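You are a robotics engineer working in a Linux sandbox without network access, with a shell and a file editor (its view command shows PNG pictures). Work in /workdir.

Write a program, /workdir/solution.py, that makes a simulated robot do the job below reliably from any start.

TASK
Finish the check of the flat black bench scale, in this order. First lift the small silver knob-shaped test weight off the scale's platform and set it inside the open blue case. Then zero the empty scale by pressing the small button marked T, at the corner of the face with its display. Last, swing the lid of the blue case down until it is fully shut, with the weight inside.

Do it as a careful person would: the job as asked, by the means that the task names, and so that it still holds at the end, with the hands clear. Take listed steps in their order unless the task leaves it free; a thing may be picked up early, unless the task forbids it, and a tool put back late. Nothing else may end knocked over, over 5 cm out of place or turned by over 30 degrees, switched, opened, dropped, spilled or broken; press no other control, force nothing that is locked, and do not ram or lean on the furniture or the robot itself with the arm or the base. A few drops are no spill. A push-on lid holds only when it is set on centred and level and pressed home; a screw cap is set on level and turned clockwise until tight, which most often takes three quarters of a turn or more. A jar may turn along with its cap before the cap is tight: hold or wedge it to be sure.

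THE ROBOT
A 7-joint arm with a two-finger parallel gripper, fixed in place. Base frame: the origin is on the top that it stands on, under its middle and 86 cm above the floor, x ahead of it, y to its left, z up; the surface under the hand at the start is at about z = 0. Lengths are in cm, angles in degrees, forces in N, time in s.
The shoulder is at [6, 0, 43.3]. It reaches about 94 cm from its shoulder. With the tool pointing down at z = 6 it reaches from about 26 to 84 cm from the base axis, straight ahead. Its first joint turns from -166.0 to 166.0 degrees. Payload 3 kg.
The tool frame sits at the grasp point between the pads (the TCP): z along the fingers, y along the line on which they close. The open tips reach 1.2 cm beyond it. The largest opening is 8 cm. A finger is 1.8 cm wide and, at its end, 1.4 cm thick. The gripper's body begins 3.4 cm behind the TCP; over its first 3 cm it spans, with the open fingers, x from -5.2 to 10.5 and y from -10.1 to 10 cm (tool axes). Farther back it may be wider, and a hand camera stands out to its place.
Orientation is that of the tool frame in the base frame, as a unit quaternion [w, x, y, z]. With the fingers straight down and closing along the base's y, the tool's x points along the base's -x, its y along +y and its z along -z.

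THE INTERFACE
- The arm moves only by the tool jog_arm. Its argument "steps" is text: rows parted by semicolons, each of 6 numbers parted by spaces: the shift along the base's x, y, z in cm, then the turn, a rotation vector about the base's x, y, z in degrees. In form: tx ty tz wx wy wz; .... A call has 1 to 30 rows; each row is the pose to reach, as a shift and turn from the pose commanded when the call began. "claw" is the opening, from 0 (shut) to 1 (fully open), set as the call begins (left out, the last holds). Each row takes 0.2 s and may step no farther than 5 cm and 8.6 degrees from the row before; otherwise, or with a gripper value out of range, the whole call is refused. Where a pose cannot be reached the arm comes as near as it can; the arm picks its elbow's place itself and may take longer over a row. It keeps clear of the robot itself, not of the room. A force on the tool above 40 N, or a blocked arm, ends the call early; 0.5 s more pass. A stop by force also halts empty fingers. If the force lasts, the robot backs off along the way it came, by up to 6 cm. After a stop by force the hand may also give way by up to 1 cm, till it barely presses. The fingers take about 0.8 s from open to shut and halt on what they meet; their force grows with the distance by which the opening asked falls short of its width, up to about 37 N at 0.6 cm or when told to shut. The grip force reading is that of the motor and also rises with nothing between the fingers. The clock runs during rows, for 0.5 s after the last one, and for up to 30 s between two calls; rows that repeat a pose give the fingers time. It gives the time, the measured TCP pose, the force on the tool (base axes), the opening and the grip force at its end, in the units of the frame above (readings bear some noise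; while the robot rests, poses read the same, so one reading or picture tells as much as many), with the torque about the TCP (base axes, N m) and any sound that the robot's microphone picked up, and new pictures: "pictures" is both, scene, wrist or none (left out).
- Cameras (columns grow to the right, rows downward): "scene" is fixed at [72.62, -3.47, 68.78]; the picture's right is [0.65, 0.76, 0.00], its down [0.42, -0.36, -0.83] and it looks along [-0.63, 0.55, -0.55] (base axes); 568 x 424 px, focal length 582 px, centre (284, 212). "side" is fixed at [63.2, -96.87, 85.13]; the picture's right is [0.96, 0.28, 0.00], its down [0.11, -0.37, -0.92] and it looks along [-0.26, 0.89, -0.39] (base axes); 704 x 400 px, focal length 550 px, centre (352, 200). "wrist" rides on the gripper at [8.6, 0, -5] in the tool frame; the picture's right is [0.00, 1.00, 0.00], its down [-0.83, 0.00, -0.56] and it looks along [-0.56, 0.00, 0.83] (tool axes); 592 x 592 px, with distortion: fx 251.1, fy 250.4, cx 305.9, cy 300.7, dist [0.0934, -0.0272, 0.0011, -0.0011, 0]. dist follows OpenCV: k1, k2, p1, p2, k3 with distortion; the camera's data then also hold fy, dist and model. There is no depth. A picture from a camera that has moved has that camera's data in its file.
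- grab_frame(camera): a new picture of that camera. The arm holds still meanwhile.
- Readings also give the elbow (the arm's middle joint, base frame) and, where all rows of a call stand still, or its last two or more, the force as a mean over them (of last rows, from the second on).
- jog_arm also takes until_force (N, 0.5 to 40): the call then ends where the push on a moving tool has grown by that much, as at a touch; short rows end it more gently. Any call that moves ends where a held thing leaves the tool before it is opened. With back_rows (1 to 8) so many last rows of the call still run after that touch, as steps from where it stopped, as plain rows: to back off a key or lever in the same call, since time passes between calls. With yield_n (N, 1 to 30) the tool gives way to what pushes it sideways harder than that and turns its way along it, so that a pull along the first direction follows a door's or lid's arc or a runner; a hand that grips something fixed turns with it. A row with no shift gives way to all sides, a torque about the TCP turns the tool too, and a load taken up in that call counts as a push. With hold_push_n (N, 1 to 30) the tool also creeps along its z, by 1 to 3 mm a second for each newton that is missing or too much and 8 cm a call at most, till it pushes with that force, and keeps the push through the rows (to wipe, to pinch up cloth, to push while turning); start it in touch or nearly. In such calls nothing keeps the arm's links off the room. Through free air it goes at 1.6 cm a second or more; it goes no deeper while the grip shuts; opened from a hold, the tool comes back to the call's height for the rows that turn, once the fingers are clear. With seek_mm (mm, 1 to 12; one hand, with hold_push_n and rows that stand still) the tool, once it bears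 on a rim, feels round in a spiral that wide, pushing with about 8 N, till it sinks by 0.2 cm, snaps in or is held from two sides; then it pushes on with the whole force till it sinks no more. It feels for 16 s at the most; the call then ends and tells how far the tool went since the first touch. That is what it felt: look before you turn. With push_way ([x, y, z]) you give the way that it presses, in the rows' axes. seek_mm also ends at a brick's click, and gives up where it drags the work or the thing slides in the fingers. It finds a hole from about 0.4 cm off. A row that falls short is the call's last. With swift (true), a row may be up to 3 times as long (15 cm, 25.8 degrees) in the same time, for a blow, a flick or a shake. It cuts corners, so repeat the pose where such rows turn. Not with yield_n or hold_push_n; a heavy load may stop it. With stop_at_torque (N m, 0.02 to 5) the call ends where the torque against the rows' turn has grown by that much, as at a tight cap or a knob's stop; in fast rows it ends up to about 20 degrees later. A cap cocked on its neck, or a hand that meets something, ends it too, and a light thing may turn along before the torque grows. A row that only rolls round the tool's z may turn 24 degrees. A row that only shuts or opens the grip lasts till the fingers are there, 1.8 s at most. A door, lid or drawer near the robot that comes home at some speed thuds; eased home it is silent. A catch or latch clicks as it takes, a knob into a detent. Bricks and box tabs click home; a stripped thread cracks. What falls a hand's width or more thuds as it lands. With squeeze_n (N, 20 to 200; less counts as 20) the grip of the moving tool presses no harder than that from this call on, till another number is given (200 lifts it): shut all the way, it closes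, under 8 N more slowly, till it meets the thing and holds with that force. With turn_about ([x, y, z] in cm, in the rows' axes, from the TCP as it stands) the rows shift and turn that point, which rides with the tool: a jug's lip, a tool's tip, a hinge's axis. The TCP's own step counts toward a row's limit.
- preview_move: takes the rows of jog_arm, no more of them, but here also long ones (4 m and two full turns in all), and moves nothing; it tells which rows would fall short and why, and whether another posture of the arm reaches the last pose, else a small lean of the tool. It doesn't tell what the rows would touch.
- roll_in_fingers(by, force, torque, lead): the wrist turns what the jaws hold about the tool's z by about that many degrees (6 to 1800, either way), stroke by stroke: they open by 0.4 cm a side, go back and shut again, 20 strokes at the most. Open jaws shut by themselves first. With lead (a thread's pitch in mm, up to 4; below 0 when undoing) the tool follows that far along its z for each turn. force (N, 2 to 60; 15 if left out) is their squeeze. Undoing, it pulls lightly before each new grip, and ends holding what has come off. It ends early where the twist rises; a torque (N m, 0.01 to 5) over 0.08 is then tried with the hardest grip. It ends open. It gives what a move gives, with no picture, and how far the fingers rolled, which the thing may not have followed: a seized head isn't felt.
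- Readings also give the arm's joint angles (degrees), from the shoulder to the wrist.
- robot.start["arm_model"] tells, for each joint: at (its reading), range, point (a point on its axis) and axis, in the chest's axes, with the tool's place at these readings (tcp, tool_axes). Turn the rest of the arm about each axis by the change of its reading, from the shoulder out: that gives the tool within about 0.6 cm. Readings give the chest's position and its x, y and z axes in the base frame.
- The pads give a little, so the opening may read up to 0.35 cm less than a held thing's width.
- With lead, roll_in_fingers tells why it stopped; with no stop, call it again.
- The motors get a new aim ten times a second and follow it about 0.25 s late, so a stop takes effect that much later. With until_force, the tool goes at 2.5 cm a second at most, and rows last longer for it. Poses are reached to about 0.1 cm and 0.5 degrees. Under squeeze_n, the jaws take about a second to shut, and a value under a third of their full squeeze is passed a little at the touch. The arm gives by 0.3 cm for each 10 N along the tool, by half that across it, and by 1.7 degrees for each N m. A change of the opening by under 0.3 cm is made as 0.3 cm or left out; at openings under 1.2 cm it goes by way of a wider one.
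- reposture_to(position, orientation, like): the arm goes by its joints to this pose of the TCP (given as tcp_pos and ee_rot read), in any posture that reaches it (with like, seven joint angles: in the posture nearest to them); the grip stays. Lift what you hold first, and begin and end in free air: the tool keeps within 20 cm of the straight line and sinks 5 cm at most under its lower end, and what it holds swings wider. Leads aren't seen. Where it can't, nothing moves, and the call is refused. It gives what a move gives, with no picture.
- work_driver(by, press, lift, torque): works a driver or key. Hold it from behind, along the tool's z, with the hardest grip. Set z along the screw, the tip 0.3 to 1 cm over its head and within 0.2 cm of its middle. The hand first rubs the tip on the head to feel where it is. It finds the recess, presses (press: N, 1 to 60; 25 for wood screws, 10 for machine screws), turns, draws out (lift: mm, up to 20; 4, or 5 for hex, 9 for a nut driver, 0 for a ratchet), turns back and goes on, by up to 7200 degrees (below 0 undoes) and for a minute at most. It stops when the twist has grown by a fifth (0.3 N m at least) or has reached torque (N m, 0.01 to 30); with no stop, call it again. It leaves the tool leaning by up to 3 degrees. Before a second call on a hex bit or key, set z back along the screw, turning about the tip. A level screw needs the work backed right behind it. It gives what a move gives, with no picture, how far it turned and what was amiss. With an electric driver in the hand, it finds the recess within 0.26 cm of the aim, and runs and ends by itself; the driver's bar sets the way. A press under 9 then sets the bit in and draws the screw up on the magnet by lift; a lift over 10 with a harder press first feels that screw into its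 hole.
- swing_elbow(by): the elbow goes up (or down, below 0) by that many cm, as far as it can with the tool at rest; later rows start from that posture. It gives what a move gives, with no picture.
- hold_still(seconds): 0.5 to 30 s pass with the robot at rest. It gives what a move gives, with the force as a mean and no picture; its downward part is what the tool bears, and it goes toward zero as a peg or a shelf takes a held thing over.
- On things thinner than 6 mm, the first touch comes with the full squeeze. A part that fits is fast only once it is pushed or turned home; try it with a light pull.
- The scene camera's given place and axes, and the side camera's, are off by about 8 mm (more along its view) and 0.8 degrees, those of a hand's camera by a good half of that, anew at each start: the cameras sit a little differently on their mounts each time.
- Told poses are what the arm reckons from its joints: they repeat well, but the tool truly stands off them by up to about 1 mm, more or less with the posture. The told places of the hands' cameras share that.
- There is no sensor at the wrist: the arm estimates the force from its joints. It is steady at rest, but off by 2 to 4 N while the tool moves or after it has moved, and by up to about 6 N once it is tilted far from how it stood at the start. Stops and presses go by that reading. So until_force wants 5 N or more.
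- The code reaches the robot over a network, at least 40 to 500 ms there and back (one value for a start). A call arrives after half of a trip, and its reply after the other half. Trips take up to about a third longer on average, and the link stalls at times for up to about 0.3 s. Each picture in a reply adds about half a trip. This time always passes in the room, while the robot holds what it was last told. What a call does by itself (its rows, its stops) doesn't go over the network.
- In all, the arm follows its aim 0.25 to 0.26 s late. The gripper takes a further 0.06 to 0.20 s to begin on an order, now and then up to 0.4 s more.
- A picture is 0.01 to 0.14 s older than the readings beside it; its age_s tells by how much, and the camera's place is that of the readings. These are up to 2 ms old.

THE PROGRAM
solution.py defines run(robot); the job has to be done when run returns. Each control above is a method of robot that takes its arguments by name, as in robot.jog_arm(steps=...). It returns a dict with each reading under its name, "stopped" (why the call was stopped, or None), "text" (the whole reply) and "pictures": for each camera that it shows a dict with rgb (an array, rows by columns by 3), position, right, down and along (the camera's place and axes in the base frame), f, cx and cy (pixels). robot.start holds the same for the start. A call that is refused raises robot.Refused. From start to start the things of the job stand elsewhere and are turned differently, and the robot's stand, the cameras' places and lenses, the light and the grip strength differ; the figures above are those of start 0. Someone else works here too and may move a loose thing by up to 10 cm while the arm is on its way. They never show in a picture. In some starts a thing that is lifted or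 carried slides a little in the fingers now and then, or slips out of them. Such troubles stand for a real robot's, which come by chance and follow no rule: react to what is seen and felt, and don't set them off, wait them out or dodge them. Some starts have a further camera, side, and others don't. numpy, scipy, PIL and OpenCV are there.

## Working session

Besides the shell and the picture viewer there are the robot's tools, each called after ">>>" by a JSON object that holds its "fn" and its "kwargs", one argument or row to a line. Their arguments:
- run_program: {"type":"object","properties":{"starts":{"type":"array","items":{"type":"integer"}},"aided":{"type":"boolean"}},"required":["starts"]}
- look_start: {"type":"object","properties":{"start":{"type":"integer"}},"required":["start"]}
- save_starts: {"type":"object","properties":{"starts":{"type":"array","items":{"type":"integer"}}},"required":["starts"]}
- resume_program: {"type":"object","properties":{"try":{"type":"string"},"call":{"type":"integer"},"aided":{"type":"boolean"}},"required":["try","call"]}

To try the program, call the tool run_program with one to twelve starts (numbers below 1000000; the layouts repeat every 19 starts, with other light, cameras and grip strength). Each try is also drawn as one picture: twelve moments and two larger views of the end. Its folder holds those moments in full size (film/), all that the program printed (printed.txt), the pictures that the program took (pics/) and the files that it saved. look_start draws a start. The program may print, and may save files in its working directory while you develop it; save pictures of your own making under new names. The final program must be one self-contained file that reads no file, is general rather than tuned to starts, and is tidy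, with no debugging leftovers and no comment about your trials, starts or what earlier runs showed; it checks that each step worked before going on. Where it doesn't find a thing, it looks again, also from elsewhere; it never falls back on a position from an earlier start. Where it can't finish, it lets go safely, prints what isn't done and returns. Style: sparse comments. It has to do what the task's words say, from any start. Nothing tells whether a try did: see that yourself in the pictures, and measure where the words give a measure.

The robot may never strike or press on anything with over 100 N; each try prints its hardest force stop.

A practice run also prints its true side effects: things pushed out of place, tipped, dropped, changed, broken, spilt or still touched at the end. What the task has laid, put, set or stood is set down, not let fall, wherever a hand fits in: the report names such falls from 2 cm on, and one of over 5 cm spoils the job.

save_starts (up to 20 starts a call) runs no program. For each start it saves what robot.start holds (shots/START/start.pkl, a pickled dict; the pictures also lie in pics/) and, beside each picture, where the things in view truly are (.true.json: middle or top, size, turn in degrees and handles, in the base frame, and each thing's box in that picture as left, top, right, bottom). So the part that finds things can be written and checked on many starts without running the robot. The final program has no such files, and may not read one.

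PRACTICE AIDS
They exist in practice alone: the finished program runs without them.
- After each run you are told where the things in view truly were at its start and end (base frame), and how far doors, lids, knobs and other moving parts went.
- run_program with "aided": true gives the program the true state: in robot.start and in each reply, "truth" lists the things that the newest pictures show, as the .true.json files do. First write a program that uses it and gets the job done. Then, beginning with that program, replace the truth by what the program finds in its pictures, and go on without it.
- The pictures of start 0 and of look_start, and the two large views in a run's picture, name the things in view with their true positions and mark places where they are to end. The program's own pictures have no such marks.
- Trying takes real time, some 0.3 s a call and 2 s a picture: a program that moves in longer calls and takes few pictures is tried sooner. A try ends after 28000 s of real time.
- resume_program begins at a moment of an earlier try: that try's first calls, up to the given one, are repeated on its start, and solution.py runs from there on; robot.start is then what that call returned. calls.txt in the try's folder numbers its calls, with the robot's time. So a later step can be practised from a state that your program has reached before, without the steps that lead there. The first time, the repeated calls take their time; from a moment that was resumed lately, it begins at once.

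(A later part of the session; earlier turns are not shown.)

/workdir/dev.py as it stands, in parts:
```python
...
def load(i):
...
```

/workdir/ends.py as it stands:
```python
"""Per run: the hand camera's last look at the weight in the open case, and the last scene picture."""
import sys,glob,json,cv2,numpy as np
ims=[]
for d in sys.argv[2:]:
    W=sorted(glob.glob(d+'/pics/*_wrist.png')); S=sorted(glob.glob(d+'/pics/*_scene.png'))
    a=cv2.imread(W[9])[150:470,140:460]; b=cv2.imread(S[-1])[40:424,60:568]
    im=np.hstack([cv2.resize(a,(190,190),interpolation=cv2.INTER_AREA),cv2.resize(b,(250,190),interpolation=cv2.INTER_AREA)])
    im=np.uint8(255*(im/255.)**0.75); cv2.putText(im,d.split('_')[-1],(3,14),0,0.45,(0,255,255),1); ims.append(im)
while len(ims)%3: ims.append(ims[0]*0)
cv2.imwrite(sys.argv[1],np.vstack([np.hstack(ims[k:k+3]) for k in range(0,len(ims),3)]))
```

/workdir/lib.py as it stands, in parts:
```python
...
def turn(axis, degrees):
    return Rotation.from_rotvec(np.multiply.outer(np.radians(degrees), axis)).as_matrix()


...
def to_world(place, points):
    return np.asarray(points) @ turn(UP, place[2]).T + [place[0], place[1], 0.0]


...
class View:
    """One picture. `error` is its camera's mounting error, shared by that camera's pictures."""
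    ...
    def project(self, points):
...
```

```bash
cd /workdir && python ends.py v/t.png runs/029_* && cat runs/029_*/printed.txt | head; sed -n 1,30p runs/029_start171/calls.txt | cut -c1-150; ls runs/029_start171 runs/029_start171/pics | head -70 | tr '\n' ' '
```

```text
1 9.2 s reposture_to
2 10.3 s reposture_to
3 11.1 s jog_arm
4 12.0 s jog_arm
5 14.5 s jog_arm
6 15.5 s jog_arm
7 18.0 s jog_arm
8 18.9 s jog_arm
9 19.1 s grab_frame
10 38.8 s jog_arm
11 39.7 s jog_arm
12 39.9 s grab_frame
13 42.4 s jog_arm
14 44.5 s jog_arm
15 46.5 s jog_arm
16 47.5 s jog_arm
17 48.4 s jog_arm
18 48.6 s grab_frame
19 55.0 s jog_arm
20 59.8 s jog_arm
21 60.8 s jog_arm
22 60.9 s grab_frame
23 63.0 s jog_arm
24 65.5 s jog_arm
25 67.4 s jog_arm
26 69.0 s jog_arm
27 74.2 s jog_arm
28 79.9 s jog_arm
29 81.6 s jog_arm
30 81.8 s grab_frame
runs/029_start171: calls.txt film film.png pics printed.txt solution.py  runs/029_start171/pics: 000_scene.json 000_scene.png 000_side.json 000_side.png 000_wrist.json 000_wrist.png 005_scene.json 005_scene.png 005_wrist.json 005_wrist.png 007_scene.json 007_scene.png 007_wrist.json 007_wrist.png 009_scene.json 009_scene.png 009_wrist.json 009_wrist.png 010_side.json 010_side.png 013_scene.json 013_scene.png 013_wrist.json 013_wrist.png 014_side.json 014_side.png 020_scene.json 020_scene.png 020_wrist.json 020_wrist.png 021_side.json 021_side.png 025_scene.json 025_scene.png 025_wrist.json 025_wrist.png 026_side.json 026_side.png 036_scene.json 036_scene.png 036_wrist.json 036_wrist.png 037_side.json 037_side.png 040_scene.json 040_scene.png 040_wrist.json 040_wrist.png 041_side.json 041_side.png 050_scene.json 050_scene.png 050_wrist.json 050_wrist.png 051_side.json 051_side.png 055_scene.json 055_scene.png 055_wrist.json 055_wrist.png 056_side.json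 
```

View /workdir/v/t.png

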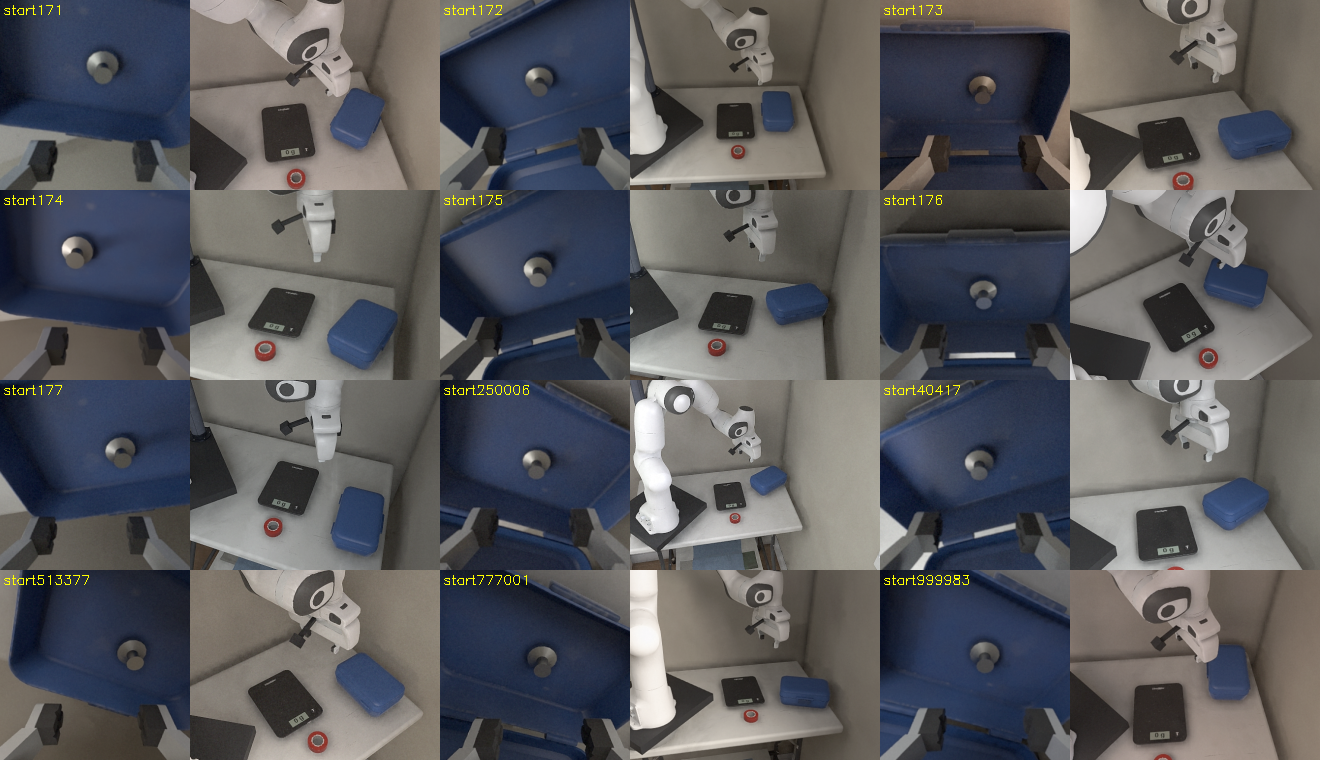

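```bash
cd /workdir && export OMP_NUM_THREADS=1 && ls shots/3 shots/3/pics && cat > t_disp.py <<'P'
import sys,glob,json,cv2,numpy as np, lib as L
ims=[]
for d in sys.argv[1:]:
    n=int(d.split('start')[-1])%19
    T=[t for f in glob.glob(f'shots/{n}/**/*.true.json',recursive=True)+glob.glob(f'shots/{1007+n if n<13 else 988+n}/**/*.true.json',recursive=True) for t in (lambda j:j if isinstance(j,list) else j.get('things',[]))(json.load(open(f))) if t['name']=='tint scale tare button']
    b=np.array(T[0].get('centre') or T[0].get('top')); yaw=0.0 if n==7 else 45.0
    sc=np.r_[b[:2]-(L.turn(L.UP,yaw)@L.BUTTON)[:2],yaw]
    row=[]
    for cam in ('wrist','scene'):
        f=sorted(glob.glob(d+f'/pics/*_{cam}.png'))[-1]; p=json.load(open(f[:-3]+'json')); p['rgb']=cv2.imread(f)[...,::-1]
        v=L.View(cam,p,np.zeros(6),np.array([[0,0,-500.]]),np.array([1.]))
        x,y=np.meshgrid(np.arange(-7,8,.1),np.arange(-5,-13,-.1)); px=v.project(L.to_world(sc,np.dstack([x,y,0*x+1.8]))).astype(np.float32)
        row.append(cv2.remap(cv2.imread(f),px[...,0],px[...,1],cv2.INTER_CUBIC))
    im=np.hstack(row); cv2.putText(im,d.split('start')[-1],(2,11),0,.4,(0,255,255)); ims.append(im)
cv2.imwrite('v/t.png',np.vstack([np.hstack(ims[k:k+4]) for k in range(0,len(ims),4)]))
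P
python t_disp.py runs/028_* runs/029_*
```

```text
shots/3:
pics
start.pkl

shots/3/pics:
000_scene.json
000_scene.png
000_scene.true.json
000_side.json
000_side.png
000_side.true.json
000_wrist.json
000_wrist.png
000_wrist.true.json
```

View /workdir/v/t.png

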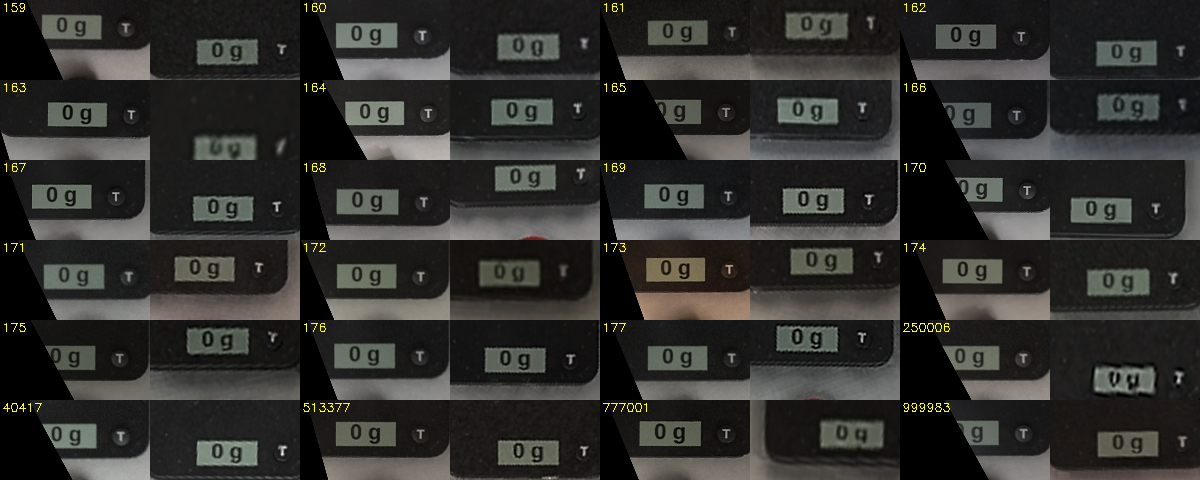

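```bash
cd /workdir && md5sum solution.py v/final1.py runs/029_start171/solution.py runs/028_start159/solution.py; grep -nE 'open\(|pickle|truth|debug|print\(' solution.py
```

```text
eaf2f964490756d7cc30b705666d6c8f  solution.py
eaf2f964490756d7cc30b705666d6c8f  v/final1.py
eaf2f964490756d7cc30b705666d6c8f  runs/029_start171/solution.py
eaf2f964490756d7cc30b705666d6c8f  runs/028_start159/solution.py
1360:            print(f"Not done ({trouble}):", ", ".join(dict.fromkeys(name for _, name in steps[i:])))
```

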